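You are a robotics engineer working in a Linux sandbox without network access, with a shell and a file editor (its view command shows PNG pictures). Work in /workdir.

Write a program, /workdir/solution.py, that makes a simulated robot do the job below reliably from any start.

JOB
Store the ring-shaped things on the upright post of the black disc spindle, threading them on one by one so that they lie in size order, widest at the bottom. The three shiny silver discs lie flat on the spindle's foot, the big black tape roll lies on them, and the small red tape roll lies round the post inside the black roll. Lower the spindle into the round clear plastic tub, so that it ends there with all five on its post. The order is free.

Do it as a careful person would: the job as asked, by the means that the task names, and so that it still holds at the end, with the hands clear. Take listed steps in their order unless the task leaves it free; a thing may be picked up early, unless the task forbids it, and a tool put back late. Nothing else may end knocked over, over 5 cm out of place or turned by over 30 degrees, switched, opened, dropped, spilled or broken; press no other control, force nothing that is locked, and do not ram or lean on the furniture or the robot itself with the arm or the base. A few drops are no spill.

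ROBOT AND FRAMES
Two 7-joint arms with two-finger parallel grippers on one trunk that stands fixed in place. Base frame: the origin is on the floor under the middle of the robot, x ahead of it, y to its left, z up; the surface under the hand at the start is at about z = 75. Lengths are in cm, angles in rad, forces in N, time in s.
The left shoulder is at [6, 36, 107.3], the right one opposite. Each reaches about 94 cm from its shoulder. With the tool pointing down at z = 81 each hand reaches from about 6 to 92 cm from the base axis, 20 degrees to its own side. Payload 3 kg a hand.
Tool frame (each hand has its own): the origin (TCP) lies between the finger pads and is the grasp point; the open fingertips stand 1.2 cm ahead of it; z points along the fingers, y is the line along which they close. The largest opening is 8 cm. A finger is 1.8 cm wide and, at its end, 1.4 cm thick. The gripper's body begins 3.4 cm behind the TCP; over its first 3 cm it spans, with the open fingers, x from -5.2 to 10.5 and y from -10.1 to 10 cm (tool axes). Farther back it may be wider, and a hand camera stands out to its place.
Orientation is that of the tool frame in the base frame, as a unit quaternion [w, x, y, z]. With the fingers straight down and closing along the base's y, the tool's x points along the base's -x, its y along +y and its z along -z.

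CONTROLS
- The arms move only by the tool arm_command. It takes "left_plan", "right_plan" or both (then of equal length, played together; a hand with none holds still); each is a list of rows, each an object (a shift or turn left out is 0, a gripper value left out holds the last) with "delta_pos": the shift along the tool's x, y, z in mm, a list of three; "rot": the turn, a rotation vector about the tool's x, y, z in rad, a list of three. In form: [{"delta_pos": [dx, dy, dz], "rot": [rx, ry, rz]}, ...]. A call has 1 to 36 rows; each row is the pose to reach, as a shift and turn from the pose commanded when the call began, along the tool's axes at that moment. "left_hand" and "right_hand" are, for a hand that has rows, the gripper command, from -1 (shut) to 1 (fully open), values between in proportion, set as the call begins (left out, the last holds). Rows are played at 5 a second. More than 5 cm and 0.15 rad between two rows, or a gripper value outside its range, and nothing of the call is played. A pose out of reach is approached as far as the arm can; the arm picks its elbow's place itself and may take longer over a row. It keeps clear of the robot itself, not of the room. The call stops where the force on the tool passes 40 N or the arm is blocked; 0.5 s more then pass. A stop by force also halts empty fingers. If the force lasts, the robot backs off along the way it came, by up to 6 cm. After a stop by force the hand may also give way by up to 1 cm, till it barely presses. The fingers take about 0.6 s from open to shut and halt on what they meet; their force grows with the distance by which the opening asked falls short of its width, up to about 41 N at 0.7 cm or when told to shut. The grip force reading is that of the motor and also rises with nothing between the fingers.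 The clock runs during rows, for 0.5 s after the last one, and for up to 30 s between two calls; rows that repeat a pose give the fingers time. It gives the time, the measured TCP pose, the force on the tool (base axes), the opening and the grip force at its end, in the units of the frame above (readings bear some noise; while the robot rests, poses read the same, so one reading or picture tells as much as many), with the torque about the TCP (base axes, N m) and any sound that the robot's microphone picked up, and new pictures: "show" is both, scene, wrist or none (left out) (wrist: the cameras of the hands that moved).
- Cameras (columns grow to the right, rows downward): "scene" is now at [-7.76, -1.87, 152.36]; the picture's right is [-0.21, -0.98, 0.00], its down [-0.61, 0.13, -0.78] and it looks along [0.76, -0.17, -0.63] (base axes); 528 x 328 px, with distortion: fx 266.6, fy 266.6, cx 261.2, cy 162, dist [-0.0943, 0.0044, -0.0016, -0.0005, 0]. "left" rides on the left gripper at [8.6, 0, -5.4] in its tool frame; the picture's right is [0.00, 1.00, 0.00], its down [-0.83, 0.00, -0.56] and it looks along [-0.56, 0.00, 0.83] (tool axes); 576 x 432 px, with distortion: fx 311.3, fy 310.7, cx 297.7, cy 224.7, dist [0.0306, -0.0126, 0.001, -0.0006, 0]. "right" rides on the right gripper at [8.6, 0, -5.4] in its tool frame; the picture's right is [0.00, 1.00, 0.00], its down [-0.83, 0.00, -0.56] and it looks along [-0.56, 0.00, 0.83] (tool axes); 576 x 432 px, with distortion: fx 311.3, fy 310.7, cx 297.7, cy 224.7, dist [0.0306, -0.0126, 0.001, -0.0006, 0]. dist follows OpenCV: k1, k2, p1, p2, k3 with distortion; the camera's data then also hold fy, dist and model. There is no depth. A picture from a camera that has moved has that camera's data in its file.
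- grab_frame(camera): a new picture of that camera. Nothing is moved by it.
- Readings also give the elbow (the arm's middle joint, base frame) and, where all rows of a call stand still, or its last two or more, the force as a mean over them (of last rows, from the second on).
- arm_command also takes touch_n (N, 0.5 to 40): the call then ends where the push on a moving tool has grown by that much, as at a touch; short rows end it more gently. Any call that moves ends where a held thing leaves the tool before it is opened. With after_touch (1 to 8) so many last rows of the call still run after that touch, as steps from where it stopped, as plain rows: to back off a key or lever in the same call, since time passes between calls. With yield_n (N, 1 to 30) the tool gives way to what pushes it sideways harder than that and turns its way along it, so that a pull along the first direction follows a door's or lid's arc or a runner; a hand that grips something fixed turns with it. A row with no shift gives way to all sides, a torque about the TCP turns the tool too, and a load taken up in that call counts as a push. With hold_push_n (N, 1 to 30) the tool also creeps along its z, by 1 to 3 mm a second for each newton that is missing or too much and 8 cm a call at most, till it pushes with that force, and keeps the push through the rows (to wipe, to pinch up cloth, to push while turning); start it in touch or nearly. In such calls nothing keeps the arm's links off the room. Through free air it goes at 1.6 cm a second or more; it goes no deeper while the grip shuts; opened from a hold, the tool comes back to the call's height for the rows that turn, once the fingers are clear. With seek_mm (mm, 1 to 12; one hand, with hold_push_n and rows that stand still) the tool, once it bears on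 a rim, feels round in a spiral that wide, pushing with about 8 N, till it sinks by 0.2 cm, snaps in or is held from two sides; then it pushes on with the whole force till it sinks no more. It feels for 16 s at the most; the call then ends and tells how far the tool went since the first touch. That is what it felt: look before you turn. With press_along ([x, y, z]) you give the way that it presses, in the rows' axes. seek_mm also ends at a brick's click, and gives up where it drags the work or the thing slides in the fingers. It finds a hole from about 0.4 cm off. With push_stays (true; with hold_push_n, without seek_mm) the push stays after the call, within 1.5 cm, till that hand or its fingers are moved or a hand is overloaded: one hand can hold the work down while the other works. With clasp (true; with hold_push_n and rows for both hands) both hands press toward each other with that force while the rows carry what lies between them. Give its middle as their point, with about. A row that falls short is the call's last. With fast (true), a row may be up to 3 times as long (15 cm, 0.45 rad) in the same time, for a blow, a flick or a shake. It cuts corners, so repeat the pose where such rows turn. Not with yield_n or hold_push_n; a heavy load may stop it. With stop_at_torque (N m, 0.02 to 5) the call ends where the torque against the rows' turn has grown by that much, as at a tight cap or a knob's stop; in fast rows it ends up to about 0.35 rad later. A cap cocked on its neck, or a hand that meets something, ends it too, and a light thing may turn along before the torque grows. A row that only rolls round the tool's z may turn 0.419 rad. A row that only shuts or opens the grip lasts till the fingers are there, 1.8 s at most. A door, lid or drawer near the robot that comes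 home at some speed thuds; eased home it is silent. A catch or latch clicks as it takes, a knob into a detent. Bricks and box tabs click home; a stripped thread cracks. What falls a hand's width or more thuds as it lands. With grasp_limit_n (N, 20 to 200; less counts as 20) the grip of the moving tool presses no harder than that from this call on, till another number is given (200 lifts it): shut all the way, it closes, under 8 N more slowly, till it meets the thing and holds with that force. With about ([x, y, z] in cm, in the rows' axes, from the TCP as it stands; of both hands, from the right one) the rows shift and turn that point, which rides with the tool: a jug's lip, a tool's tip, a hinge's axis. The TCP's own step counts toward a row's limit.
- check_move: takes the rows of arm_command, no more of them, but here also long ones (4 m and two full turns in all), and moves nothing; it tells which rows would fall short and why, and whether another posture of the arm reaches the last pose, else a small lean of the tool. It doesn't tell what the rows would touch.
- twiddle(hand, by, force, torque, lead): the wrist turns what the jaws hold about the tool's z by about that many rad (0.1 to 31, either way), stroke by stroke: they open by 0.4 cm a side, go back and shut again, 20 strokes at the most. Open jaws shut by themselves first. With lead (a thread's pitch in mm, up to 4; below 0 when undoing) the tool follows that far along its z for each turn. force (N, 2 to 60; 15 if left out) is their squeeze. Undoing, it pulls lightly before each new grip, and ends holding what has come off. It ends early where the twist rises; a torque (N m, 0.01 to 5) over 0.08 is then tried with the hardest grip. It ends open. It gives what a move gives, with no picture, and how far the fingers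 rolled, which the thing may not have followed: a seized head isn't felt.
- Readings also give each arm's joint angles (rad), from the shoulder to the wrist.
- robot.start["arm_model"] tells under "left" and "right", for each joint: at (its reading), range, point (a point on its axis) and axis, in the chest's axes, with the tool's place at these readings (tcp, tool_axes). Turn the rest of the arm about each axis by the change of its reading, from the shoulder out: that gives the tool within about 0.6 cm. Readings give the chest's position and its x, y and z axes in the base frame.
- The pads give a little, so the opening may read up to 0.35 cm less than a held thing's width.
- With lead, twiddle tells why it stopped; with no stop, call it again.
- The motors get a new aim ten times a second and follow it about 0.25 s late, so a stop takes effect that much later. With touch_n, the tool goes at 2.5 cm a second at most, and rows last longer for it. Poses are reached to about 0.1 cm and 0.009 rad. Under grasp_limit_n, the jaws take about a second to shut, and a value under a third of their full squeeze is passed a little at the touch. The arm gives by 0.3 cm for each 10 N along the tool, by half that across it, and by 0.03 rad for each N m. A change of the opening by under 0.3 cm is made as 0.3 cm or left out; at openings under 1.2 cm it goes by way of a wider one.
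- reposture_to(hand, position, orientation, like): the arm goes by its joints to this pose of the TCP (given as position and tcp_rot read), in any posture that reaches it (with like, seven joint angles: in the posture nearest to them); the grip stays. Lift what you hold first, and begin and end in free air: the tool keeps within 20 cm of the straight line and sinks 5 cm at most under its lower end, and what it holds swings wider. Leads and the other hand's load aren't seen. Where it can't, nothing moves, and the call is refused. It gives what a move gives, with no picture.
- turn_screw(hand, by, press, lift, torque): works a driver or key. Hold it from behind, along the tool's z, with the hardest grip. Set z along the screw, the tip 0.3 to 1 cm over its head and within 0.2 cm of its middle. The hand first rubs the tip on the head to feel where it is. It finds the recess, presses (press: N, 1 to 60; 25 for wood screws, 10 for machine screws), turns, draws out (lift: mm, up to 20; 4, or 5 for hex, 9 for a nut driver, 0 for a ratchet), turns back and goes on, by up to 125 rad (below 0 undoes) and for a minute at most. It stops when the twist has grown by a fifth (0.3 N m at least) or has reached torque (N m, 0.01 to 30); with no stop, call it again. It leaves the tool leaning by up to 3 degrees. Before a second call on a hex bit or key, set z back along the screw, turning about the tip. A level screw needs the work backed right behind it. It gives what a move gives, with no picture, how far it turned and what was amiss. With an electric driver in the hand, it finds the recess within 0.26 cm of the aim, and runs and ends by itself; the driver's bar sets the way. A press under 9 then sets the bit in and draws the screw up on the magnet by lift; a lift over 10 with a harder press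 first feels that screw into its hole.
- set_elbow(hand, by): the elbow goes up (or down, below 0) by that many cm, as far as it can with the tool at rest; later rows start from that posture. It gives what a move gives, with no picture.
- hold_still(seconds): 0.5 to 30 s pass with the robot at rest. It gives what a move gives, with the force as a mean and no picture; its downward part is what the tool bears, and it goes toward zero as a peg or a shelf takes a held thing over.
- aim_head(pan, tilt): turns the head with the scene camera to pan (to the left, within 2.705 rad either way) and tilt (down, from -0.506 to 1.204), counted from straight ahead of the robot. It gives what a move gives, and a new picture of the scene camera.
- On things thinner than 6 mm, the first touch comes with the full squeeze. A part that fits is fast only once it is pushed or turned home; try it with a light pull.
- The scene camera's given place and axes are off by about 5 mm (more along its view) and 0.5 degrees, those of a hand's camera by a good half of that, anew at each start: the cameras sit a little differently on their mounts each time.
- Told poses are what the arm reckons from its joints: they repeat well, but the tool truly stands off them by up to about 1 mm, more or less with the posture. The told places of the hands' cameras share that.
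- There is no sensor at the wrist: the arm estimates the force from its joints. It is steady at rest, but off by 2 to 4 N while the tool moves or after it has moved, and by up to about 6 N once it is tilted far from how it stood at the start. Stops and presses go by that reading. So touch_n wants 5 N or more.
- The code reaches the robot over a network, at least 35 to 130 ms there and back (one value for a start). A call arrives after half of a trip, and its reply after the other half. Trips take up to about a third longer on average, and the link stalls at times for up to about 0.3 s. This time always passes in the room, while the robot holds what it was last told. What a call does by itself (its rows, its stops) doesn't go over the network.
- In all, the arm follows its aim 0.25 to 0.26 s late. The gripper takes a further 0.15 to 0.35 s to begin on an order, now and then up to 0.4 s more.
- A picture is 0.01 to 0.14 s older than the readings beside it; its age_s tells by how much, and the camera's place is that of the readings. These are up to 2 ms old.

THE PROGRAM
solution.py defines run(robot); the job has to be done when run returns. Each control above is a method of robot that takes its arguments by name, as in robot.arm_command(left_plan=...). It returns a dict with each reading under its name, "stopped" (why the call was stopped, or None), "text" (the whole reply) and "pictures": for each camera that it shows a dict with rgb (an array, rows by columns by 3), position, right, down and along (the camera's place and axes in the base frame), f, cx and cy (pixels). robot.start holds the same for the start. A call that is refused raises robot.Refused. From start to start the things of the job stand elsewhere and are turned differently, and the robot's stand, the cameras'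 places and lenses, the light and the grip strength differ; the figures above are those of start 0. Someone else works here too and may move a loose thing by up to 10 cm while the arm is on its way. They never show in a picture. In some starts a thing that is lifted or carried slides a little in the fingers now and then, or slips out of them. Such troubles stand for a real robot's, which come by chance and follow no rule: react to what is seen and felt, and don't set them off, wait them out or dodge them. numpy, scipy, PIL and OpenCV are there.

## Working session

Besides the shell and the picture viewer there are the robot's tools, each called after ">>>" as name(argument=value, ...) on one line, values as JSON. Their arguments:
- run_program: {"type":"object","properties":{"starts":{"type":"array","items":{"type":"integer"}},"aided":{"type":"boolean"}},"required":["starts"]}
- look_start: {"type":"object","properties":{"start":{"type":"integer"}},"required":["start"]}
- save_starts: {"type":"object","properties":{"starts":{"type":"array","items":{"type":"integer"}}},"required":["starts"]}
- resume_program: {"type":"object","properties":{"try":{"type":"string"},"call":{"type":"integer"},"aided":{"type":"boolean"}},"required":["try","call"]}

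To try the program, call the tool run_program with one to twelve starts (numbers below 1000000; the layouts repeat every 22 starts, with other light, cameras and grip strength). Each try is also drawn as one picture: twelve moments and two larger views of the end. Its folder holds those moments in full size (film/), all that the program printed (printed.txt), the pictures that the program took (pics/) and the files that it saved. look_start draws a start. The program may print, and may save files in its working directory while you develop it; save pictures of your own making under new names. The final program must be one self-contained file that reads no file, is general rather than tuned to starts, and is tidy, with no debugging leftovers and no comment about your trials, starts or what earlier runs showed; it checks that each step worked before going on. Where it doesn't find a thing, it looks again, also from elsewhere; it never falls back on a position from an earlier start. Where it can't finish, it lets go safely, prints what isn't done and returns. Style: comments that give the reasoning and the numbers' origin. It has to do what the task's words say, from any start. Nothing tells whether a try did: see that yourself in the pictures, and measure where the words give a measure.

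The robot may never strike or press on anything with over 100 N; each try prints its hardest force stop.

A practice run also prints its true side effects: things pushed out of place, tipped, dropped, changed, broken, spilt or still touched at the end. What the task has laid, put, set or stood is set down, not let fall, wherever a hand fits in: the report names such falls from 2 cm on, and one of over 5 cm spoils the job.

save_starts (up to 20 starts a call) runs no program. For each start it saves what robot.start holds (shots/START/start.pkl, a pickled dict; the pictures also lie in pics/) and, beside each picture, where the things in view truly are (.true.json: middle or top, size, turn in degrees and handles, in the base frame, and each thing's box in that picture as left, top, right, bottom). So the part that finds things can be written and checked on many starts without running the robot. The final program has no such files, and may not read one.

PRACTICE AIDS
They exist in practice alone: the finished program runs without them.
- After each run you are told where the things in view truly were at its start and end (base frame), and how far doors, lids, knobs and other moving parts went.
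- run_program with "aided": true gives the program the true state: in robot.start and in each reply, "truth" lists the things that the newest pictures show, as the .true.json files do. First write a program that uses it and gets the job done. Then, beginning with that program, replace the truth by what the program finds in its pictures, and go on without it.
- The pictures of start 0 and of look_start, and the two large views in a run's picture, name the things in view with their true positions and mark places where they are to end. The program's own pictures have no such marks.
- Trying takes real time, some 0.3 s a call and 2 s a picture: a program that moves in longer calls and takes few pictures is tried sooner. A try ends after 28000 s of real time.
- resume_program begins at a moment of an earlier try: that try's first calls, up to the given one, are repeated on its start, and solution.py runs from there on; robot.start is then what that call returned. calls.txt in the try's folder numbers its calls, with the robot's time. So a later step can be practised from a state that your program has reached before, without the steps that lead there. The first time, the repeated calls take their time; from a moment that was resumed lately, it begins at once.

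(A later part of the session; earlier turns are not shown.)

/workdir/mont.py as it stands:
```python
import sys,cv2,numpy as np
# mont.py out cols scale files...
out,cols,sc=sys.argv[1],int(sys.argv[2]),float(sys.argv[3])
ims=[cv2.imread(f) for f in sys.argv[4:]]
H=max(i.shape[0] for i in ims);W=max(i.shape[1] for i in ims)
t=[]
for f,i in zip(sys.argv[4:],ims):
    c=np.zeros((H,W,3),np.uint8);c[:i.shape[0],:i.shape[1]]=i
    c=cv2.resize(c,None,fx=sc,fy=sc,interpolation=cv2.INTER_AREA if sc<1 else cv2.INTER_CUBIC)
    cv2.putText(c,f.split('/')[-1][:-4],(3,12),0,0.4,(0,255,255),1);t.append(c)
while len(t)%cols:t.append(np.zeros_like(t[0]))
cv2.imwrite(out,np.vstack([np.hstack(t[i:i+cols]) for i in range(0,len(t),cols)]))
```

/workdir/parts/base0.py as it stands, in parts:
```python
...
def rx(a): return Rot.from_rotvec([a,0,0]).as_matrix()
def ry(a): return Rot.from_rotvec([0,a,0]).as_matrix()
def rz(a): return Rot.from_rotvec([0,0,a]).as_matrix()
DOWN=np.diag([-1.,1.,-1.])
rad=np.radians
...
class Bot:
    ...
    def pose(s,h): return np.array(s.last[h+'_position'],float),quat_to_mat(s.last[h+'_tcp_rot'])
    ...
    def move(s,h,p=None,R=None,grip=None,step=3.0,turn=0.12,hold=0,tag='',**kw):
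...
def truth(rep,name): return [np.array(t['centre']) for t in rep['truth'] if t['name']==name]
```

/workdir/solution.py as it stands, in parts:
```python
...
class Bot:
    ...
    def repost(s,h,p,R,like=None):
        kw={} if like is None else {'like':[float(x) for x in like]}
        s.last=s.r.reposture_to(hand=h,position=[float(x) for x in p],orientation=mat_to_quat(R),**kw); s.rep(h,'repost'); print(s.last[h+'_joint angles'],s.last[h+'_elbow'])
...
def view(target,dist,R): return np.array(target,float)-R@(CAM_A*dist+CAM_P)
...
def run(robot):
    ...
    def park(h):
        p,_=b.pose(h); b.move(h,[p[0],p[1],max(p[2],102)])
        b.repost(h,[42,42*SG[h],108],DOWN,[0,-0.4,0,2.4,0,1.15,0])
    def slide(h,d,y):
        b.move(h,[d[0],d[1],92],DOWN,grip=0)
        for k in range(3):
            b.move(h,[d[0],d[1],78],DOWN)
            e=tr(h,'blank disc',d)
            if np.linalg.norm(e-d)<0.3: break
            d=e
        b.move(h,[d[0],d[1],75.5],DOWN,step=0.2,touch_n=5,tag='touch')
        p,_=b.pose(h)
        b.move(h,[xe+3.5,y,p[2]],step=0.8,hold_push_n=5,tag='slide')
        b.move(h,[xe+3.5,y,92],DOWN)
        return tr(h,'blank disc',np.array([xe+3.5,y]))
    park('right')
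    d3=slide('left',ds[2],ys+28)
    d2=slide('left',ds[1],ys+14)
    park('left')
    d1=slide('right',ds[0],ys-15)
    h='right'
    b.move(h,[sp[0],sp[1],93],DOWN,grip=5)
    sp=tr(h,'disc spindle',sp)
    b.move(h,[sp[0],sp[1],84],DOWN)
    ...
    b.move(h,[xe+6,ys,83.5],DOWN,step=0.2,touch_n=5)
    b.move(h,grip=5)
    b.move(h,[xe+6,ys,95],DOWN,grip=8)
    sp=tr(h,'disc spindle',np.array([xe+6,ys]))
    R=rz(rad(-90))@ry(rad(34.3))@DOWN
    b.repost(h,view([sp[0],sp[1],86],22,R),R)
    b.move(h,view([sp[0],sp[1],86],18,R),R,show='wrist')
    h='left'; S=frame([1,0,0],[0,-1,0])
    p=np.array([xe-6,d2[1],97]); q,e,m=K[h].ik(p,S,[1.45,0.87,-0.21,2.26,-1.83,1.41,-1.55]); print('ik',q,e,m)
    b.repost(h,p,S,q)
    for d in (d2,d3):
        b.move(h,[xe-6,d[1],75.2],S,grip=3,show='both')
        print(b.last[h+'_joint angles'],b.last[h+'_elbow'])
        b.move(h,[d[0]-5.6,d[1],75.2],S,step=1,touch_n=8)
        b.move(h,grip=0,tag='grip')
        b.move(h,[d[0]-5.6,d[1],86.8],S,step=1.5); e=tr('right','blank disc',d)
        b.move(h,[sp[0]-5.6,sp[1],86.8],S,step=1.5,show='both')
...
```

>>> run_program(starts=[1], aided=true)

```text
start 1: the program crashed; ended at 58 s after 39 calls; force stops 0; side effects: none; picture: runs/004_start1/film.png
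truly, at the start (base frame, cm): blank disc middle [50.6, 29.0, 75.1], turned 90.0 degrees; disc spindle middle [62.5, 10.0, 80.5], turned -90.0 degrees; blank disc middle [49.5, 9.0, 75.1], turned -90.0 degrees; blank disc middle [49.5, -7.0, 75.1], turned -90.0 degrees; duct tape middle [62.5, -7.0, 77.4], turned -90.0 degrees; insulating tape middle [64.9, 52.0, 75.9], turned -63.0 degrees; clear disc tub middle [50.8, -25.8, 78.6], turned 101.0 degrees; spare white queen middle [72.2, 15.5, 76.5], turned -90.0 degrees; wooden piece tray middle [73.2, 18.5, 75.7], turned -86.0 degrees; clock lever middle [75.8, -7.0, 80.0], turned to 3.5 degrees (shut -4.0, open 4.0); clock reset key middle [71.5, -10.0, 76.7], slid to -0.0 (shut 0.0, open 0.2); spare black queen middle [74.7, 14.7, 76.5], turned -90.0 degrees; clock plus one minute key middle [71.5, -7.6, 76.7], slid to -0.0 (shut 0.0, open 0.2)
truly, at the end (base frame, cm): blank disc middle [48.5, 33.3, 75.1], turned 90.0 degrees; disc spindle middle [48.4, 9.2, 80.6], turned -90.0 degrees; blank disc middle [46.7, 20.5, 75.1], turned -92.0 degrees; blank disc middle [47.8, -6.4, 75.1], turned -90.0 degrees; duct tape middle [62.5, -7.0, 77.4], turned -90.0 degrees; insulating tape middle [64.9, 52.0, 75.9], turned -63.0 degrees; clear disc tub middle [50.8, -25.8, 78.6], turned 101.0 degrees; clock start and pause key middle [71.5, -5.2, 76.7], slid to -0.0 (shut 0.0, open 0.2); spare white queen middle [72.2, 15.5, 76.5], turned -90.0 degrees; clock plus one minute key middle [71.5, -7.6, 76.7], slid to -0.0 (shut 0.0, open 0.2); clock lever middle [75.8, -7.0, 80.0], turned to 3.5 degrees (shut -4.0, open 4.0); spare black queen middle [74.7, 14.7, 76.5], turned -90.0 degrees; chess clock middle [74.5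, -7.0, 77.3], turned -90.0 degrees; wooden piece tray middle [73.2, 18.5, 75.7], turned -86.0 degrees; white jack plug middle [81.5, -1.4, 75.4], turned 9.0 degrees; white serial lead middle [83.7, 7.2, 75.5]
truly, parts that move: clock lever turns from -4 (shut) to 4 (open) degrees: 3.5 at the start, 3.5 to 3.5 on the way, 3.5 at the end; clock reset key slides from 0 (shut) to 2 (open) mm: -0 at the start, -0 to -0 on the way, -0 at the end; clock plus one minute key slides from 0 (shut) to 2 (open) mm: -0 at the start, -0 to -0 on the way, -0 at the end; kitchen scale tare button slides from 0 (shut) to 2 (open) mm: -0 at the start, -0 to -0 on the way, -0 at the end; clock start and pause key slides from 0 (shut) to 2 (open) mm: -0 at the start, -0 to -0 on the way, -0 at the end
p [62.6, 10.12, 84.08] q [0.003, 0.0, 1.0, 0.003] F [-2.2, -0.4, 0.8] M [-0.08, -0.2, 0.07] w 5.03 0.1 stop None
grip right t 47.1 p [62.59, 10.11, 84.03] q [0.003, 0.003, 1.0, 0.003] F [-0.6, 0.9, -0.5] M [-0.18, -0.06, 0.06] w 1.29 24.7 stop None
 right t 47.9 p [62.48, 9.92, 84.94] q [0.003, -0.002, 1.0, -0.002] F [1.4, 3.2, -1.4] M [-0.46, 0.16, -0.1] w 1.29 25.0 stop None
   T disc spindle [62.4, 9.9, 81.4] 0 [75.9, 87.0]
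 right t 50.2 p [48.48, 9.03, 85.05] q [-0.003, 0.003, 1.0, -0.001] F [-0.7, -2.2, -0.7] M [0.01, -0.15, -0.05] w 1.29 24.7 stop None
 right t 52.4 p [48.54, 9.14, 84.09] q [-0.001, -0.001, 1.0, 0.003] F [-0.8, -0.8, 2.9] M [-0.05, 0.03, 0.1] w 1.29 25.0 stop stopped in row 8 (right hand): the force on the tool changed by as much as was asked; the commanded pose now lies on the row's line, as far along as the tool got
 right t 53.5 p [48.53, 9.14, 84.09] q [-0.001, -0.001, 1.0, 0.003] F [-0.8, -0.8, 2.9] M [-0.07, 0.02, 0.09] w 4.98 0.1 stop None
 right t 54.9 p [48.55, 8.96, 94.97] q [0.001, 0.0, 1.0, 0.0] F [-0.3, -0.2, 0.0] M [-0.03, 0.0, -0.02] w 7.99 0.1 stop None
   T disc spindle [48.4, 9.2, 80.6] 1 [75.0, 86.1]
repost right t 57.3 p [48.42, 5.09, 98.69] q [-0.208, 0.676, 0.675, 0.21] F [0.1, 2.2, 1.4] M [-0.29, -0.01, 0.12] w 7.99 0.1 stop None
[0.773, 0.124, -0.049, 2.241, 0.946, 0.553, 1.527] [14.9, -27.82, 137.6]
 right t 58.3 p [48.39, 5.18, 94.71] q [-0.208, 0.675, 0.676, 0.21] F [-1.0, -1.2, -0.1] M [0.16, -0.05, 0.13] w 7.99 0.0 stop None
ik [-0.11474579 -0.7916589   1.31632207  3.03687    -1.95831257  0.77351507
 -1.49658334] 0.16588237590184227 0.0
Traceback (most recent call last):
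  File "solution.py", line 116, in run
    b.repost(h,p,S,q)
    ~~~~~~~~^^^^^^^^^
  File "solution.py", line 64, in repost
    s.last=s.r.reposture_to(hand=h,position=[float(x) for x in p],orientation=mat_to_quat(R),**kw); s.rep(h,'repost'); print(s.last[h+'_joint angles'],s.last[h+'_elbow'])
           ~~~~~~~~~~~~~~~~^^^^^^^^^^^^^^^^^^^^^^^^^^^^^^^^^^^^^^^^^^^^^^^^^^^^^^^^^^^^^^^^^^^^^^^
Refused: it found no way there; nothing moved
```

```bash
cd /workdir; cut -c1-170 runs/004_start1/printed.txt | head -32; python3 mont.py my/a.png 3 0.7 $(ls runs/004_start1/pics/*t.png | tail -9)
```

```text
 right t 1.3 p [53.64, -16.68, 116.42] q [0.0, 0.0, 1.0, 0.0] F [0.1, -0.1, 0.1] M [0.02, 0.02, 0.0] w 7.99 0.1 stop None
repost right t 3.1 p [41.99, -42.03, 108.04] q [0.001, 0.003, 1.0, 0.0] F [-0.8, 0.4, 1.0] M [-0.03, -0.03, 0.17] w 7.99 0.0 stop None
[-0.115, -0.581, -0.045, 2.608, -0.028, 1.112, -0.136] [-4.5, -35.2, 138.21]
 left t 5.0 p [50.61, 29.05, 92.07] q [-0.002, 0.0, 1.0, 0.0] F [-0.2, -0.3, 1.8] M [0.07, -0.08, 0.15] w 0.0 20.1 stop None
 left t 6.6 p [50.68, 28.95, 77.94] q [0.001, 0.0, 1.0, 0.001] F [-0.7, -0.5, 0.5] M [-0.12, 0.06, -0.04] w 0.0 19.8 stop None
   T blank disc [50.6, 29.0, 75.1] 0 [75.0, 75.1]
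touch left t 9.4 p [50.57, 28.99, 76.35] q [0.001, 0.0, 1.0, 0.001] F [-0.6, 0.2, 1.9] M [0.0, -0.2, 0.01] w 0.0 19.6 stop stopped in row 10 (left hand): the force on the
slide left t 12.4 p [46.02, 36.96, 76.33] q [0.001, 0.0, 1.0, 0.0] F [1.1, -3.3, 7.3] M [0.27, -0.01, -0.04] w 0.0 19.5 stop None
 left t 14.2 p [46.0, 37.03, 91.88] q [0.002, 0.0, 1.0, 0.0] F [-1.0, -0.2, 1.1] M [-0.05, -0.26, 0.05] w 0.0 19.8 stop None
   T blank disc [48.5, 33.3, 75.1] 0 [75.0, 75.1]
 left t 16.9 p [49.47, 9.04, 91.99] q [-0.003, -0.002, 1.0, 0.0] F [0.5, 0.4, 0.5] M [0.07, 0.03, -0.1] w 0.0 19.4 stop None
 left t 18.4 p [49.52, 8.95, 77.99] q [0.001, -0.001, 1.0, -0.001] F [-1.2, -0.1, -0.3] M [0.06, -0.08, -0.01] w 0.0 19.9 stop None
   T blank disc [49.5, 9.0, 75.1] 0 [75.0, 75.1]
touch left t 21.4 p [49.59, 9.04, 76.34] q [0.001, 0.003, 1.0, -0.001] F [-0.9, 0.3, 1.5] M [0.07, 0.19, 0.04] w 0.0 19.5 stop stopped in row 11 (left hand): the force on
slide left t 25.8 p [45.96, 23.0, 76.33] q [0.001, 0.004, 1.0, -0.001] F [-0.6, -2.9, 5.9] M [0.27, -0.15, 0.1] w 0.0 20.1 stop None
 left t 27.5 p [46.01, 22.95, 91.93] q [-0.001, 0.0, 1.0, 0.002] F [0.2, -0.5, 1.4] M [-0.02, -0.04, -0.06] w 0.0 19.0 stop None
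   T blank disc [46.7, 20.5, 75.1] 0 [75.0, 75.1]
 left t 29.0 p [45.98, 22.94, 101.99] q [-0.001, 0.0, 1.0, 0.002] F [1.0, -0.4, 1.3] M [-0.07, -0.03, -0.07] w 0.0 19.2 stop None
repost left t 30.5 p [42.0, 42.01, 107.94] q [0.001, -0.001, 1.0, 0.001] F [-0.3, -0.5, 0.3] M [0.06, -0.23, -0.08] w 0.0 19.7 stop None
[-0.12, -0.579, -0.04, 2.609, -0.026, 1.11, -0.14] [-4.4, 35.12, 138.21]
 right t 33.9 p [49.45, -6.99, 91.98] q [0.002, 0.001, 1.0, 0.0] F [-1.1, 0.0, 2.3] M [-0.13, -0.07, 0.08] w 0.0 19.6 stop None
 right t 35.5 p [49.4, -6.99, 77.97] q [-0.003, 0.0, 1.0, -0.001] F [-0.6, -1.3, -0.7] M [0.02, -0.11, 0.18] w 0.0 19.9 stop None
   T blank disc [49.5, -7.0, 75.1] 0 [75.0, 75.1]
touch right t 38.3 p [49.56, -7.0, 76.35] q [-0.002, 0.0, 1.0, -0.001] F [-0.6, 1.8, 2.3] M [-0.36, -0.14, -0.01] w 0.0 19.6 stop stopped in row 11 (right hand): the forc
slide right t 39.9 p [45.97, -6.06, 76.33] q [0.0, 0.0, 1.0, 0.0] F [2.1, -0.7, 4.8] M [0.04, 0.03, 0.09] w 0.0 19.7 stop None
 right t 41.7 p [45.96, -6.07, 91.85] q [0.0, 0.0, 1.0, 0.0] F [-0.3, -1.6, 0.5] M [0.01, -0.12, 0.13] w 0.0 19.7 stop None
   T blank disc [47.8, -6.4, 75.1] 0 [75.0, 75.1]
 right t 44.0 p [62.43, 10.07, 93.06] q [-0.003, -0.004, 1.0, -0.002] F [-1.0, -0.4, 0.4] M [-0.06, -0.07, 0.05] w 5.03 0.0 stop None
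   T disc spindle [62.5, 10.0, 80.5] 0 [75.0, 86.0]
 right t 45.5 p [62.6, 10.12, 84.08] q [0.003, 0.0, 1.0, 0.003] F [-2.2, -0.4, 0.8] M [-0.08, -0.2, 0.07] w 5.03 0.1 stop None
grip right t 47.1 p [62.59, 10.11, 84.03] q [0.003, 0.003, 1.0, 0.003] F [-0.6, 0.9, -0.5] M [-0.18, -0.06, 0.06] w 1.29 24.7 stop None
 right t 47.9 p [62.48, 9.92, 84.94] q [0.003, -0.002, 1.0, -0.002] F [1.4, 3.2, -1.4] M [-0.46, 0.16, -0.1] w 1.29 25.0 stop None
```

View /workdir/my/a.png

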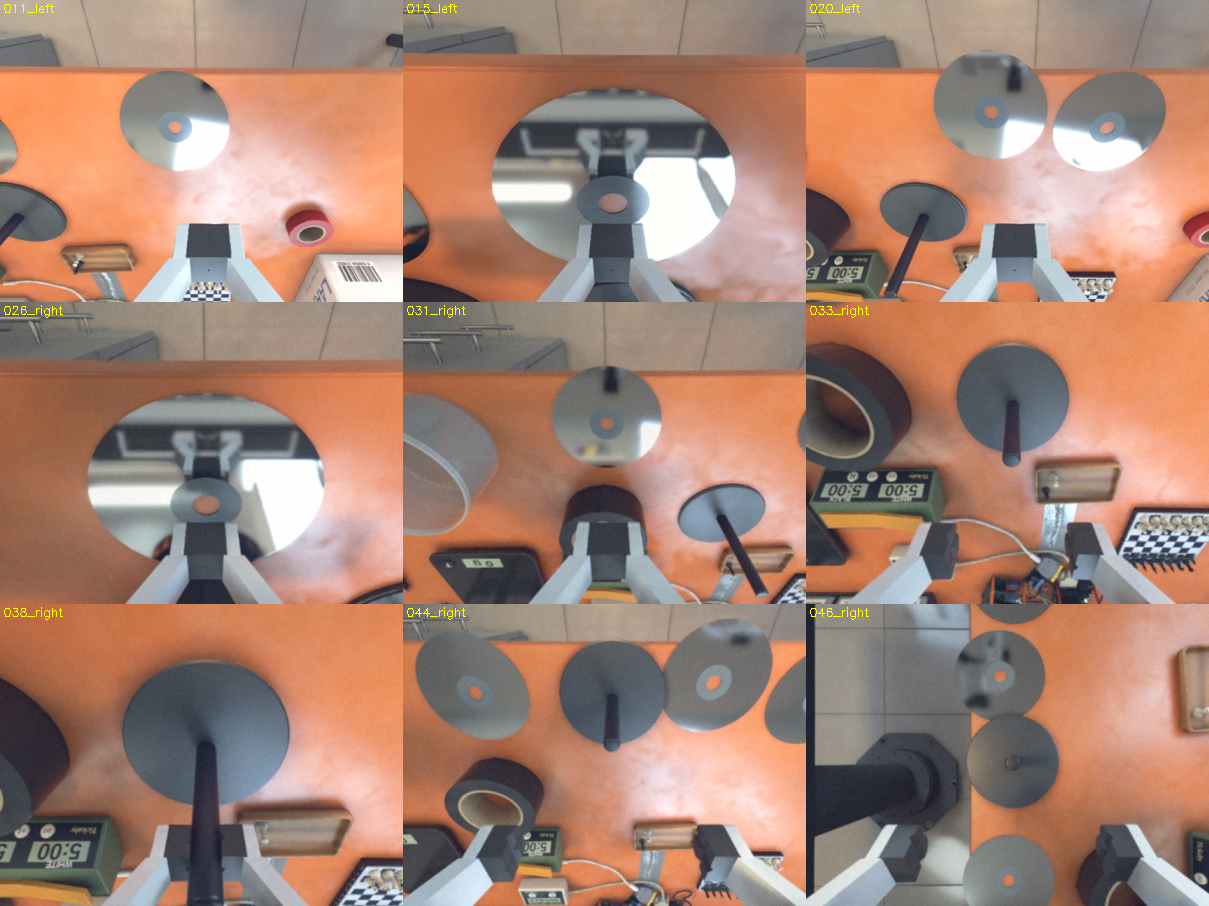

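```bash
cd /workdir; cp solution.py my/exp2.py; cat parts/base0.py > solution.py; cat >> solution.py <<'E'
def run(robot):
    b=Bot(robot); st=robot.start
    b.rep=lambda *a,**k:None
    ds=sorted(truth(st,'blank disc'),key=lambda d:d[1]); d=ds[2]; h='left'
    def tr(near): return min(truth(robot.grab_frame(camera=h),'blank disc'),key=lambda d:np.linalg.norm(d[:2]-near[:2]))
    b.move(h,[d[0],d[1],85],DOWN,grip=0)
    sg=1
    tests=[('5N 1cm/s',DOWN,0,0,5,0.2),('5N 4cm/s',DOWN,0,0,5,0.8),('12N 4cm/s',DOWN,0,0,12,0.8),('2.5N 4',DOWN,0,0,2.5,0.8),('5N 10cm/s',DOWN,0,0,5,2),('off 5N 4',DOWN,0,3,5,0.8),('open5 5N 4',DOWN,5,0,5,0.8),
      ('tilt25 5N 4',ry(rad(-25))@DOWN,0,0,5,0.8),('tilt25 5N 1',ry(rad(-25))@DOWN,0,0,5,0.2),('plain .1',DOWN,0,0,-0.1,0.8),('plain .3',DOWN,0,0,-0.3,0.8),('corner',ry(rad(-25))@rx(rad(14))@DOWN,0,0,3,0.5)]
    for name,R,w,off,F,step in tests:
        tips=np.array([[x,y,1.2] for x in (-.9,.9) for y in (-1.4,1.4)])@R.T
        low=tips[tips[:,2]<tips[:,2].min()+0.01].mean(0)
        p=np.array([d[0],d[1]+off*sg,75.1])-low
        b.move(h,p+[0,0,1.5],R,grip=w)
        b.move(h,p+[0,0,-0.8],R,step=0.2,touch_n=5)
        p,_=b.pose(h)
        if F>0:
            b.move(h,hold=3,hold_push_n=F); F0=b.last[h+'_wrist_force']; p,_=b.pose(h)
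            b.move(h,p+[0,8*sg,0],step=step,hold_push_n=F)
        else:
            b.move(h,p+[0,0,F]); F0=b.last[h+'_wrist_force']; p,_=b.pose(h)
            b.move(h,p+[0,8*sg,0],step=step)
        F1=b.last[h+'_wrist_force']; p1,_=b.pose(h)
        b.move(h,p1+[0,0,2.5])
        e=tr(d); print(name,'z',p[2],p1[2],F0,F1,'hand',np.round(p1-p,1)[:2],'disc',np.round(e-d,1)[:2],b.last['stopped']); d=e
        sg=1 if d[1]<33 else -1
E
```

```text
(no output)
```

>>> run_program(starts=[1], aided=true)

```text
start 1: the program ran to its end; ended at 118 s after 75 calls; force stops 2, the hardest at 40 N; side effects: none; picture: runs/005_start1/film.png
truly, at the start (base frame, cm): blank disc middle [50.6, 29.0, 75.1], turned 90.0 degrees; disc spindle middle [62.5, 10.0, 80.5], turned -90.0 degrees; blank disc middle [49.5, 9.0, 75.1], turned -90.0 degrees; blank disc middle [49.5, -7.0, 75.1], turned -90.0 degrees; duct tape middle [62.5, -7.0, 77.4], turned -90.0 degrees; insulating tape middle [64.9, 52.0, 75.9], turned -63.0 degrees; clear disc tub middle [50.8, -25.8, 78.6], turned 101.0 degrees; spare white queen middle [72.2, 15.5, 76.5], turned -90.0 degrees; wooden piece tray middle [73.2, 18.5, 75.7], turned -86.0 degrees; clock lever middle [75.8, -7.0, 80.0], turned to 3.5 degrees (shut -4.0, open 4.0); clock reset key middle [71.5, -10.0, 76.7], slid to -0.0 (shut 0.0, open 0.2); spare black queen middle [74.7, 14.7, 76.5], turned -90.0 degrees; clock plus one minute key middle [71.5, -7.6, 76.7], slid to -0.0 (shut 0.0, open 0.2)
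truly, at the end (base frame, cm): blank disc middle [54.2, 29.1, 75.1], turned 90.0 degrees; disc spindle middle [62.5, 10.0, 80.5], turned -90.0 degrees; blank disc middle [49.5, 9.0, 75.1], turned -90.0 degrees; blank disc middle [49.5, -7.0, 75.1], turned -90.0 degrees; duct tape middle [62.5, -7.0, 77.4], turned -90.0 degrees; insulating tape middle [64.9, 52.0, 75.9], turned -63.0 degrees; clear disc tub middle [50.8, -25.8, 78.6], turned 101.0 degrees; wooden piece tray middle [73.2, 18.5, 75.7], turned -86.0 degrees; spare white queen middle [72.2, 15.5, 76.5], turned -90.0 degrees; spare black queen middle [74.7, 14.7, 76.5], turned -90.0 degrees; white rook middle [79.6, 29.6, 77.0], turned -98.0 degrees; white knight middle [79.6, 31.1, 77.0], turned 4.0 degrees; white bishop middle [79.6, 32.7, 77.1], turned -64.0 degrees; white king middle [79.6, 34.2, 77.3], turned -90.0 degrees; white queen middle [79.6, 35.8, 77.2], turned -78.0 degrees; white bishop middle [79.6, 37.3, 77.1], turned -61.0 degrees
truly, parts that move: clock lever turns from -4 (shut) to 4 (open) degrees: 3.5 at the start, 3.5 to 3.5 on the way, 3.5 at the end; clock reset key slides from 0 (shut) to 2 (open) mm: -0 at the start, -0 to -0 on the way, -0 at the end; clock plus one minute key slides from 0 (shut) to 2 (open) mm: -0 at the start, -0 to -0 on the way, -0 at the end
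5N 1cm/s z 76.34 76.35 [1.3, -0.4, 4.8] [-1.0, -0.7, 5.0] hand [-0.  8.] disc [0.5 5.3] None
5N 4cm/s z 76.35 76.36 [-3.0, -0.4, 5.4] [-0.8, -0.3, 4.1] hand [-0.1 -8. ] disc [ 0.4 -5.4] None
12N 4cm/s z 76.34 76.37 [-1.1, 0.4, 13.1] [-0.3, -0.4, 2.2] hand [0.1 2.1] disc [0.2 1.6] None
2.5N 4 z 76.35 76.33 [0.2, -0.6, 1.1] [1.1, -1.2, 2.0] hand [-0.  8.] disc [0.1 1.6] None
5N 10cm/s z 76.33 76.34 [0.2, -1.8, 4.6] [1.1, -0.8, 2.9] hand [0.  5.6] disc [0.2 2.1] None
off 5N 4 z 76.33 76.34 [0.2, -0.4, 4.1] [0.0, 0.1, 2.6] hand [ 0. -8.] disc [ 0.4 -4.9] None
open5 5N 4 z 76.35 76.36 [0.5, -0.1, 4.3] [1.1, -1.4, 6.1] hand [-0.  8.] disc [0.3 3.7] None
tilt25 5N 4 z 76.58 76.6 [-0.5, -1.0, 5.1] [0.0, -0.4, 3.9] hand [ 0. -8.] disc [ 0.4 -5.8] None
tilt25 5N 1 z 76.57 76.59 [-0.4, 0.3, 3.9] [-1.3, -1.0, 5.5] hand [-0.1  7.9] disc [0.4 6.7] None
plain .1 z 76.35 76.35 [1.3, 0.1, 3.9] [0.2, 0.4, 3.1] hand [ 0.1 -8. ] disc [ 0.3 -3.7] None
plain .3 z 76.34 76.36 [-2.3, -0.2, 9.6] [0.5, -2.6, 10.6] hand [0. 8.] disc [0.4 5.9] None
corner z 76.74 76.72 [0.9, -1.2, 2.1] [-0.3, 5.3, 10.8] hand [-0.1 -7.8] disc [ 0. -7.] None
```

```bash
cd /workdir; cat parts/base0.py > solution.py; cat >> solution.py <<'E'
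def run(robot):
    b=Bot(robot); st=robot.start
    b.rep=lambda *a,**k:None
    ds=sorted(truth(st,'blank disc'),key=lambda d:d[1]); d=ds[2]; h='left'
    def tr(near): return min(truth(robot.grab_frame(camera=h),'blank disc'),key=lambda d:np.linalg.norm(d[:2]-near[:2]))
    b.move(h,[d[0],d[1],85],DOWN,grip=0)
    sg=1
    tests=[('rim 3N 2',0,3,0.4),('rim 2N 2',0,2,0.4),('rim plain',0,-0.03,0.4),('rim plain',0,-0.03,0.8),
           ('corner 3N',1,3,0.4),('corner 2N',1,2,0.4),('corner plain',1,-0.05,0.4),('corner plain',1,-0.05,0.8),
           ('tilt35 4N',2,4,0.4),('tilt35 7N',2,7,0.4),('tilt35 plain.2',2,-0.2,0.4),('tilt35 plain.2',2,-0.2,0.4)]
    for name,kind,F,step in tests:
        R=[rz(rad(-90))@DOWN,ry(rad(-35))@rx(rad(14))@DOWN,ry(rad(-35))@DOWN][kind]
        tips=np.array([[x,y,1.2] for x in (-.9,.9) for y in (-1.4,1.4)])@R.T
        low=tips[tips[:,2]<tips[:,2].min()+0.01].mean(0)
        p=np.array([d[0],d[1]-(7.0*sg if kind==0 else 0),75.1])-low
        b.move(h,p+[0,0,1.5],R,grip=4 if kind==0 else 0)
        b.move(h,p+[0,0,-0.8],R,step=0.2,touch_n=5)
        p,_=b.pose(h)
        if F>0:
            b.move(h,hold=3,hold_push_n=F); F0=b.last[h+'_wrist_force']; p,_=b.pose(h); e0=tr(d)
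            b.move(h,p+[0,8*sg,0],step=step,hold_push_n=F)
        else:
            b.move(h,p+[0,0,F]); F0=b.last[h+'_wrist_force']; p,_=b.pose(h); e0=tr(d)
            b.move(h,p+[0,8*sg,0],step=step)
        F1=b.last[h+'_wrist_force']; p1,_=b.pose(h); s=b.last['stopped']
        b.move(h,p1+[0,0,2.5])
        e=tr(d); print(name,'z',p[2],p1[2],F0,F1,'hand',np.round(p1-p,1)[:2],'pre',np.round(e0-d,1)[:2],'disc',np.round(e-e0,1)[:2],s); d=e
        sg=1 if d[1]<33 else -1
E
```

```text
(no output)
```

>>> run_program(starts=[1], aided=true)

```text
start 1: the program ran to its end; ended at 132 s after 85 calls; force stops 2, the hardest at 40 N; side effects: none; picture: runs/006_start1/film.png
truly, at the start (base frame, cm): blank disc middle [50.6, 29.0, 75.1], turned 90.0 degrees; disc spindle middle [62.5, 10.0, 80.5], turned -90.0 degrees; blank disc middle [49.5, 9.0, 75.1], turned -90.0 degrees; blank disc middle [49.5, -7.0, 75.1], turned -90.0 degrees; duct tape middle [62.5, -7.0, 77.4], turned -90.0 degrees; insulating tape middle [64.9, 52.0, 75.9], turned -63.0 degrees; clear disc tub middle [50.8, -25.8, 78.6], turned 101.0 degrees; spare white queen middle [72.2, 15.5, 76.5], turned -90.0 degrees; wooden piece tray middle [73.2, 18.5, 75.7], turned -86.0 degrees; clock lever middle [75.8, -7.0, 80.0], turned to 3.5 degrees (shut -4.0, open 4.0); clock reset key middle [71.5, -10.0, 76.7], slid to -0.0 (shut 0.0, open 0.2); spare black queen middle [74.7, 14.7, 76.5], turned -90.0 degrees; clock plus one minute key middle [71.5, -7.6, 76.7], slid to -0.0 (shut 0.0, open 0.2)
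truly, at the end (base frame, cm): blank disc middle [51.7, 34.3, 75.1], turned 76.0 degrees; disc spindle middle [62.5, 10.0, 80.5], turned -90.0 degrees; blank disc middle [49.5, 9.0, 75.1], turned -90.0 degrees; blank disc middle [49.5, -7.0, 75.1], turned -90.0 degrees; duct tape middle [62.5, -7.0, 77.4], turned -90.0 degrees; insulating tape middle [64.9, 52.0, 75.9], turned -63.0 degrees; clear disc tub middle [50.8, -25.8, 78.6], turned 101.0 degrees; wooden piece tray middle [73.2, 18.5, 75.7], turned -86.0 degrees; white king middle [79.6, 34.2, 77.3], turned -90.0 degrees; white queen middle [79.6, 35.8, 77.2], turned -78.0 degrees; white bishop middle [79.6, 32.7, 77.1], turned -64.0 degrees; white bishop middle [79.6, 37.3, 77.1], turned -61.0 degrees; white knight middle [79.6, 31.1, 77.0], turned 4.0 degrees; spare white queen middle [72.2, 15.5, 76.5], turned -90.0 degrees; white rook middle [79.6, 40.4, 77.0], turned -61.0 degrees; white rook middle [79.6, 29.6, 77.0], turned -98.0 degrees
truly, parts that move: clock lever turns from -4 (shut) to 4 (open) degrees: 3.5 at the start, 3.5 to 3.5 on the way, 3.5 at the end; clock reset key slides from 0 (shut) to 2 (open) mm: -0 at the start, -0 to -0 on the way, -0 at the end; clock plus one minute key slides from 0 (shut) to 2 (open) mm: -0 at the start, -0 to -0 on the way, -0 at the end
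rim 3N 2 z 76.23 76.23 [0.5, -0.3, 3.5] [-0.7, -0.6, 0.8] hand [-0.   7.9] pre [0. 0.] disc [0.  7.4] stopped in row 20 (left hand): the force on the tool passed its limit at 40 N (the readings are from after the stop); the commanded pose is now the measured one
rim 2N 2 z 76.23 76.24 [1.0, 0.5, 1.2] [1.1, -0.9, 1.8] hand [-0.  -8.1] pre [0. 0.] disc [ 0.  -7.5] None
rim plain z 76.24 76.22 [-0.3, -0.2, 1.0] [-1.4, -1.7, 3.5] hand [-0.1  7.9] pre [0. 0.] disc [-0.1  7.5] None
rim plain z 76.23 76.23 [1.0, -1.0, 2.3] [-0.3, -0.8, 1.7] hand [ 0.  -6.9] pre [0. 0.] disc [ 0.  -6.5] stopped in row 11 (left hand): the force on the tool passed its limit at 40 N (the readings are from after the stop); the commanded pose is now the measured one
corner 3N z 76.74 76.84 [-1.0, -0.9, 1.9] [-0.8, -0.6, 0.7] hand [-0.1  8. ] pre [0. 0.] disc [0.1 2.7] None
corner 2N z 76.74 77.02 [-0.2, 1.1, 3.9] [-0.7, -1.2, 0.4] hand [-0.2  7.8] pre [0. 0.] disc [0.  0.8] None
corner plain z 76.76 76.73 [-1.5, -1.4, 3.5] [-1.2, 1.2, 6.1] hand [ 0. -8.] pre [0. 0.] disc [ 0.2 -7.1] None
corner plain z 76.75 76.77 [-0.6, -0.4, 1.5] [-0.9, -1.1, 5.8] hand [-0.1  8. ] pre [0. 0.] disc [0.1 7.1] None
tilt35 4N z 76.62 76.61 [-0.5, -1.2, 4.2] [0.3, 0.4, 4.5] hand [-0. -8.] pre [0.1 0. ] disc [ 0.2 -5.9] None
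tilt35 7N z 76.6 76.61 [-2.3, -0.7, 5.1] [-0.8, -3.2, 8.6] hand [-0.   7.8] pre [0.1 0. ] disc [0.1 7. ] None
tilt35 plain.2 z 76.59 76.61 [-0.2, -0.5, 7.7] [-0.7, 0.7, 8.9] hand [-0.1 -8. ] pre [0. 0.] disc [ 0.2 -7.5] None
tilt35 plain.2 z 76.61 76.62 [-0.6, 0.2, 7.8] [-0.2, -2.8, 6.4] hand [0. 8.] pre [0. 0.] disc [0.1 7.3] None
```

```bash
cd /workdir; cat parts/base0.py > solution.py; cat >> solution.py <<'E'
def run(robot):
    b=Bot(robot); st=robot.start
    b.rep=lambda *a,**k:None
    ds=sorted(truth(st,'blank disc'),key=lambda d:d[1]); d=ds[2]; h='left'; home=d[:2]+[4,3]
    def tr(near): return min(truth(robot.grab_frame(camera=h),'blank disc'),key=lambda d:np.linalg.norm(d[:2]-near[:2]))
    b.move(h,[d[0],d[1],85],DOWN,grip=0)
    for tilt,pre,step in ((20,.2,.4),(20,.25,.7),(28,.2,.4)):
      for tgt in ([4,0],[-4,0],[2,6],[2,-4],[-4,3]):
        R=ry(rad(-tilt))@DOWN
        low=R@[0.9,0,1.2]
        p=np.array([d[0],d[1],75.1])-low; v=np.r_[home+tgt-d[:2],0]
        b.move(h,p+[0,0,0.8],R)
        b.move(h,p+[0,0,-0.8],R,step=0.2,touch_n=5)
        p,_=b.pose(h)
        b.move(h,p+[0,0,-pre]); F0=b.last[h+'_wrist_force']; p,_=b.pose(h)
        b.move(h,p+v,step=step)
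        F1=b.last[h+'_wrist_force']; p1,_=b.pose(h); s=b.last['stopped']
        b.move(h,p1+[0,0,1.5])
        e=tr(d); print(tilt,pre,step,'z',p[2],p1[2],F0,F1,'hand',np.round(p1-p,1)[:2],'disc',np.round(e-d,1)[:2],s and s[:80]); d=e
E
```

```text
(no output)
```

>>> run_program(starts=[1], aided=true)

```text
start 1: the program ran to its end; ended at 134 s after 91 calls; force stops 0; side effects: none; picture: runs/007_start1/film.png
truly, at the start (base frame, cm): blank disc middle [50.6, 29.0, 75.1], turned 90.0 degrees; disc spindle middle [62.5, 10.0, 80.5], turned -90.0 degrees; blank disc middle [49.5, 9.0, 75.1], turned -90.0 degrees; blank disc middle [49.5, -7.0, 75.1], turned -90.0 degrees; duct tape middle [62.5, -7.0, 77.4], turned -90.0 degrees; insulating tape middle [64.9, 52.0, 75.9], turned -63.0 degrees; clear disc tub middle [50.8, -25.8, 78.6], turned 101.0 degrees; spare white queen middle [72.2, 15.5, 76.5], turned -90.0 degrees; wooden piece tray middle [73.2, 18.5, 75.7], turned -86.0 degrees; clock lever middle [75.8, -7.0, 80.0], turned to 3.5 degrees (shut -4.0, open 4.0); clock reset key middle [71.5, -10.0, 76.7], slid to -0.0 (shut 0.0, open 0.2); spare black queen middle [74.7, 14.7, 76.5], turned -90.0 degrees; clock plus one minute key middle [71.5, -7.6, 76.7], slid to -0.0 (shut 0.0, open 0.2)
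truly, at the end (base frame, cm): blank disc middle [52.3, 33.7, 75.1], turned 90.0 degrees; disc spindle middle [62.5, 10.0, 80.5], turned -90.0 degrees; blank disc middle [49.5, 9.0, 75.1], turned -90.0 degrees; blank disc middle [49.5, -7.0, 75.1], turned -90.0 degrees; duct tape middle [62.5, -7.0, 77.4], turned -90.0 degrees; insulating tape middle [64.9, 52.0, 75.9], turned -63.0 degrees; clear disc tub middle [50.8, -25.8, 78.6], turned 101.0 degrees; wooden piece tray middle [73.2, 18.5, 75.7], turned -86.0 degrees; spare white queen middle [72.2, 15.5, 76.5], turned -90.0 degrees; white king middle [79.6, 34.2, 77.3], turned -90.0 degrees; white queen middle [79.6, 35.8, 77.2], turned -78.0 degrees; white bishop middle [79.6, 32.7, 77.1], turned -64.0 degrees; white knight middle [79.6, 31.1, 77.0], turned 4.0 degrees; white bishop middle [79.6, 37.3, 77.1], turned -61.0 degrees; white rook middle [79.6, 29.6, 77.0], turned -98.0 degrees; white rook middle [79.6, 40.4, 77.0], turned -61.0 degrees
truly, parts that move: clock lever turns from -4 (shut) to 4 (open) degrees: 3.5 at the start, 3.5 to 3.5 on the way, 3.5 at the end; clock reset key slides from 0 (shut) to 2 (open) mm: -0 at the start, -0 to -0 on the way, -0 at the end; clock plus one minute key slides from 0 (shut) to 2 (open) mm: -0 at the start, -0 to -0 on the way, -0 at the end
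20 0.2 0.4 z 76.55 76.55 [-1.9, -0.5, 7.2] [-3.1, -1.3, 7.5] hand [8. 3.] disc [7.7 2.4] None
20 0.2 0.4 z 76.54 76.56 [-2.1, -0.3, 5.3] [2.6, -0.2, 7.0] hand [-7.7  0.6] disc [-6.4  0.4] None
20 0.2 0.4 z 76.53 76.54 [-0.9, 0.1, 5.0] [-1.4, -2.8, 6.0] hand [4.7 6.2] disc [4.6 5.4] None
20 0.2 0.4 z 76.55 76.57 [-0.9, -0.4, 4.9] [-1.8, 0.7, 7.8] hand [ 0.1 -9.1] disc [ 0.6 -8.3] None
20 0.2 0.4 z 76.54 76.57 [-1.5, 0.2, 5.8] [2.0, -1.6, 7.5] hand [-6.5  6.1] disc [-5.9  5.6] None
20 0.25 0.7 z 76.54 76.53 [0.7, -0.6, 8.6] [-3.1, -0.7, 8.8] hand [ 7.3 -2.6] disc [ 7.3 -2.5] None
20 0.25 0.7 z 76.53 76.52 [-0.3, 1.1, 8.5] [0.9, -2.5, 8.0] hand [-7.8 -0. ] disc [-7.4 -0.1] None
20 0.25 0.7 z 76.53 76.56 [0.9, -0.9, 5.9] [-1.6, -3.4, 9.5] hand [5.4 6. ] disc [5.5 5.6] None
20 0.25 0.7 z 76.54 76.57 [-2.1, -1.7, 6.3] [0.1, 1.5, 3.8] hand [-0.  -9.4] disc [ 0.4 -9. ] None
20 0.25 0.7 z 76.54 76.55 [-0.7, -0.6, 6.1] [0.8, -2.9, 8.7] hand [-6.3  6.4] disc [-5.6  5.8] None
28 0.2 0.4 z 76.59 76.6 [-0.1, -0.8, 2.8] [-2.5, -0.3, 7.1] hand [ 7.2 -2.3] disc [ 6.9 -2. ] None
28 0.2 0.4 z 76.57 76.58 [-0.9, -0.8, 5.2] [0.1, -0.8, 3.2] hand [-7.  -0.3] disc [-6.2 -0.3] None
28 0.2 0.4 z 76.6 76.59 [-2.3, -0.1, 5.5] [-0.7, -0.5, 7.6] hand [4.4 6. ] disc [4.5 5.5] None
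28 0.2 0.4 z 76.59 76.59 [-0.5, -0.3, 5.7] [-0.9, 0.6, 7.1] hand [-0.  -9.5] disc [ 0.2 -8.7] None
28 0.2 0.4 z 76.57 76.61 [-1.1, -0.1, 5.8] [-0.1, -1.3, 2.0] hand [-5.3  5.4] disc [-4.5  4.9] None
```

```bash
cd /workdir
python3 - <<'E'
s=open('my/exp2.py').read()
a=s.index("        b.move(h,[d[0],d[1],92],DOWN,grip=0)"); e=s.index("    park('right')")
s=s[:a]+'''        R=ry(rad(-20))@DOWN; low=R@[0.9,0,1.2]; goal=np.array([xe+3.4,y,75.1])
        b.move(h,[d[0],d[1],92],R,grip=0)
        for k in range(4):
            b.move(h,d-low+[0,0,1.5],R)
            e=tr(h,'blank disc',d)
            if np.linalg.norm(e-goal)<0.5: break
            if np.linalg.norm(e-d)>1.5: d=e; continue
            d=e
            b.move(h,d-low+[0,0,0.8],R)
            b.move(h,d-low+[0,0,-0.8],R,step=0.2,touch_n=5,tag='touch')
            p,_=b.pose(h); b.move(h,p+[0,0,-0.25]); p,_=b.pose(h)
            b.move(h,p+goal-d,step=0.7,tag='slide'); d=goal
        b.move(h,[xe+3.5,y,92],R)
        return tr(h,'blank disc',goal)
'''+s[e:]
s=s.replace("p=np.array([xe-6,d2[1],97])","p=np.array([xe-6,14,88])")
s+='''
    park('left'); park('right')
    h='left'; R=rz(rad(90))@ry(rad(34.3))@DOWN
    b.repost(h,view([sp[0],sp[1],86],22,R),R)
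    b.move(h,view([sp[0],sp[1],86],18,R),R,grip=8,show='wrist')
'''
open('solution.py','w').write(s)
E
```

```text
(no output)
```

>>> run_program(starts=[1], aided=true)

```text
start 1: the program crashed; ended at 98 s after 78 calls; force stops 0; side effects: none; picture: runs/008_start1/film.png
truly, at the start (base frame, cm): blank disc middle [50.6, 29.0, 75.1], turned 90.0 degrees; disc spindle middle [62.5, 10.0, 80.5], turned -90.0 degrees; blank disc middle [49.5, 9.0, 75.1], turned -90.0 degrees; blank disc middle [49.5, -7.0, 75.1], turned -90.0 degrees; duct tape middle [62.5, -7.0, 77.4], turned -90.0 degrees; insulating tape middle [64.9, 52.0, 75.9], turned -63.0 degrees; clear disc tub middle [50.8, -25.8, 78.6], turned 101.0 degrees; spare white queen middle [72.2, 15.5, 76.5], turned -90.0 degrees; wooden piece tray middle [73.2, 18.5, 75.7], turned -86.0 degrees; clock lever middle [75.8, -7.0, 80.0], turned to 3.5 degrees (shut -4.0, open 4.0); clock reset key middle [71.5, -10.0, 76.7], slid to -0.0 (shut 0.0, open 0.2); spare black queen middle [74.7, 14.7, 76.5], turned -90.0 degrees; clock plus one minute key middle [71.5, -7.6, 76.7], slid to -0.0 (shut 0.0, open 0.2)
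truly, at the end (base frame, cm): blank disc middle [46.0, 36.7, 75.1], turned 90.0 degrees; disc spindle middle [48.4, 9.0, 80.5], turned -90.0 degrees; blank disc middle [45.8, 22.8, 75.1], turned -90.0 degrees; blank disc middle [45.9, -5.8, 75.1], turned -90.0 degrees; duct tape middle [62.5, -7.0, 77.4], turned -90.0 degrees; insulating tape middle [64.9, 52.0, 75.9], turned -63.0 degrees; clear disc tub middle [50.8, -25.8, 78.6], turned 101.0 degrees; clock start and pause key middle [71.5, -5.2, 76.7], slid to -0.0 (shut 0.0, open 0.2); spare white queen middle [72.2, 15.5, 76.5], turned -90.0 degrees; spare black queen middle [74.7, 14.7, 76.5], turned -90.0 degrees; wooden piece tray middle [73.2, 18.5, 75.7], turned -86.0 degrees; chess clock middle [74.5, -7.0, 77.3], turned -90.0 degrees; white serial lead middle [83.7, 7.2, 75.5]; white rook middle [79.6, 29.6, 77.0], turned -98.0 degrees; white pawn middle [81.1, 29.6, 76.8], turned -62.0 degrees
truly, parts that move: clock lever turns from -4 (shut) to 4 (open) degrees: 3.5 at the start, 3.5 to 3.5 on the way, 3.5 at the end; clock reset key slides from 0 (shut) to 2 (open) mm: -0 at the start, -0 to -0 on the way, -0 at the end; clock plus one minute key slides from 0 (shut) to 2 (open) mm: -0 at the start, -0 to -0 on the way, -0 at the end; kitchen scale tare button slides from 0 (shut) to 2 (open) mm: -0 at the start, -0 to -0 on the way, -0 at the end; clock start and pause key slides from 0 (shut) to 2 (open) mm: -0 at the start, -0 to -0 on the way, -0 at the end; tester clear key slides from 0 (shut) to 2 (open) mm: -0 at the start, -0 to -0 on the way, -0 at the end
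] M [-0.14, -0.09, 0.15] w 1.29 24.7 stop stopped in row 7 (right hand): the force on the tool changed by as much as was asked; the commanded pose now lies on the row's line, as far along as the tool got
 right t 80.8 p [48.43, 9.02, 83.99] q [0.002, 0.002, 1.0, 0.001] F [-0.3, -0.5, 0.9] M [-0.12, -0.14, 0.15] w 4.98 0.1 stop None
 right t 82.9 p [48.53, 9.07, 95.0] q [0.002, -0.003, 1.0, 0.001] F [-1.4, -1.3, 0.5] M [-0.09, -0.07, 0.0] w 7.99 0.0 stop None
   T disc spindle [48.4, 9.0, 80.5] 0 [75.0, 86.0]
repost right t 85.5 p [48.44, 4.96, 98.61] q [-0.21, 0.675, 0.676, 0.207] F [-0.6, -0.7, -1.3] M [0.08, -0.11, 0.12] w 7.99 0.1 stop None
[0.785, 0.124, -0.066, 2.243, 0.948, 0.564, 1.522] [14.9, -27.79, 137.59]
 right t 86.5 p [48.38, 4.87, 94.72] q [-0.207, 0.676, 0.675, 0.211] F [-3.7, 1.4, -0.3] M [-0.22, -0.4, -0.1] w 7.99 0.1 stop None
ik [ 1.42708793  0.29378294 -0.24886227  2.87324423 -1.95494259  1.5108045
 -1.52862573] 2.9568344187289853e-15 0.16362576841542475
repost left t 90.0 p [36.51, 13.99, 88.01] q [0.502, -0.499, 0.501, -0.498] F [-4.3, 0.5, -1.3] M [0.25, -0.12, 0.04] w 0.0 18.8 stop None
[1.384, 0.29, -0.209, 2.875, -1.958, 1.522, -1.539] [10.8, 19.8, 135.31]
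 left t 91.5 p [36.55, 20.35, 78.7] q [-0.501, 0.499, -0.499, 0.501] F [-2.2, -0.7, -0.5] M [0.22, -0.02, 0.2] w 3.0 0.0 stop None
[1.349, 0.733, -0.183, 2.78, -1.946, 1.592, -1.189] [13.41, 9.8, 125.3]
 left t 92.3 p [36.53, 20.33, 78.72] q [0.501, -0.5, 0.499, -0.5] F [-2.0, -1.2, -0.1] M [0.25, -0.01, 0.23] w 3.0 0.0 stop None
grip left t 93.5 p [36.53, 20.33, 78.72] q [-0.499, 0.502, -0.497, 0.502] F [-1.9, -0.7, -0.3] M [0.26, 0.02, 0.12] w 0.0 19.2 stop None
 left t 95.5 p [40.17, 22.78, 86.77] q [0.5, -0.5, 0.5, -0.5] F [-2.3, -1.5, -1.8] M [0.12, -0.17, 0.21] w 0.0 19.3 stop None
   T blank disc [45.8, 22.8, 75.1] 0 [75.0, 75.1]
 left t 98.2 p [42.75, 8.95, 86.73] q [0.501, -0.5, 0.499, -0.5] F [-2.7, 0.1, -1.5] M [-0.14, 0.26, 0.0] w 0.0 19.6 stop None
Traceback (most recent call last):
  File "solution.py", line 128, in run
    e=[x for x in truth(robot.grab_frame(camera='right'),'blank disc') if x[2]>80][0]; print('disc',e,'post',sp)
      ~~~~~~~~~~~~~~~~~~~~~~~~~~~~~~~~~~~~~~~~~~~~~~~~~~~~~~~~~~~~~~~~~~~~~~~~~~~~^^^
IndexError: list index out of range
```

```bash
cd /workdir; cp solution.py my/exp2.py; tail -12 runs/008_start1/calls.txt; python3 mont.py my/a.png 3 0.85 runs/008_start1/film/1[01]* $(ls runs/008_start1/pics/*.png | tail -7)
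```

```text
67 82.9 s arm_command
68 83.0 s grab_frame
69 85.5 s reposture_to
70 86.5 s arm_command
71 90.0 s reposture_to
72 91.5 s arm_command
73 92.3 s arm_command
74 93.5 s arm_command
75 95.5 s arm_command
76 95.6 s grab_frame
77 98.2 s arm_command
78 98.4 s grab_frame
```

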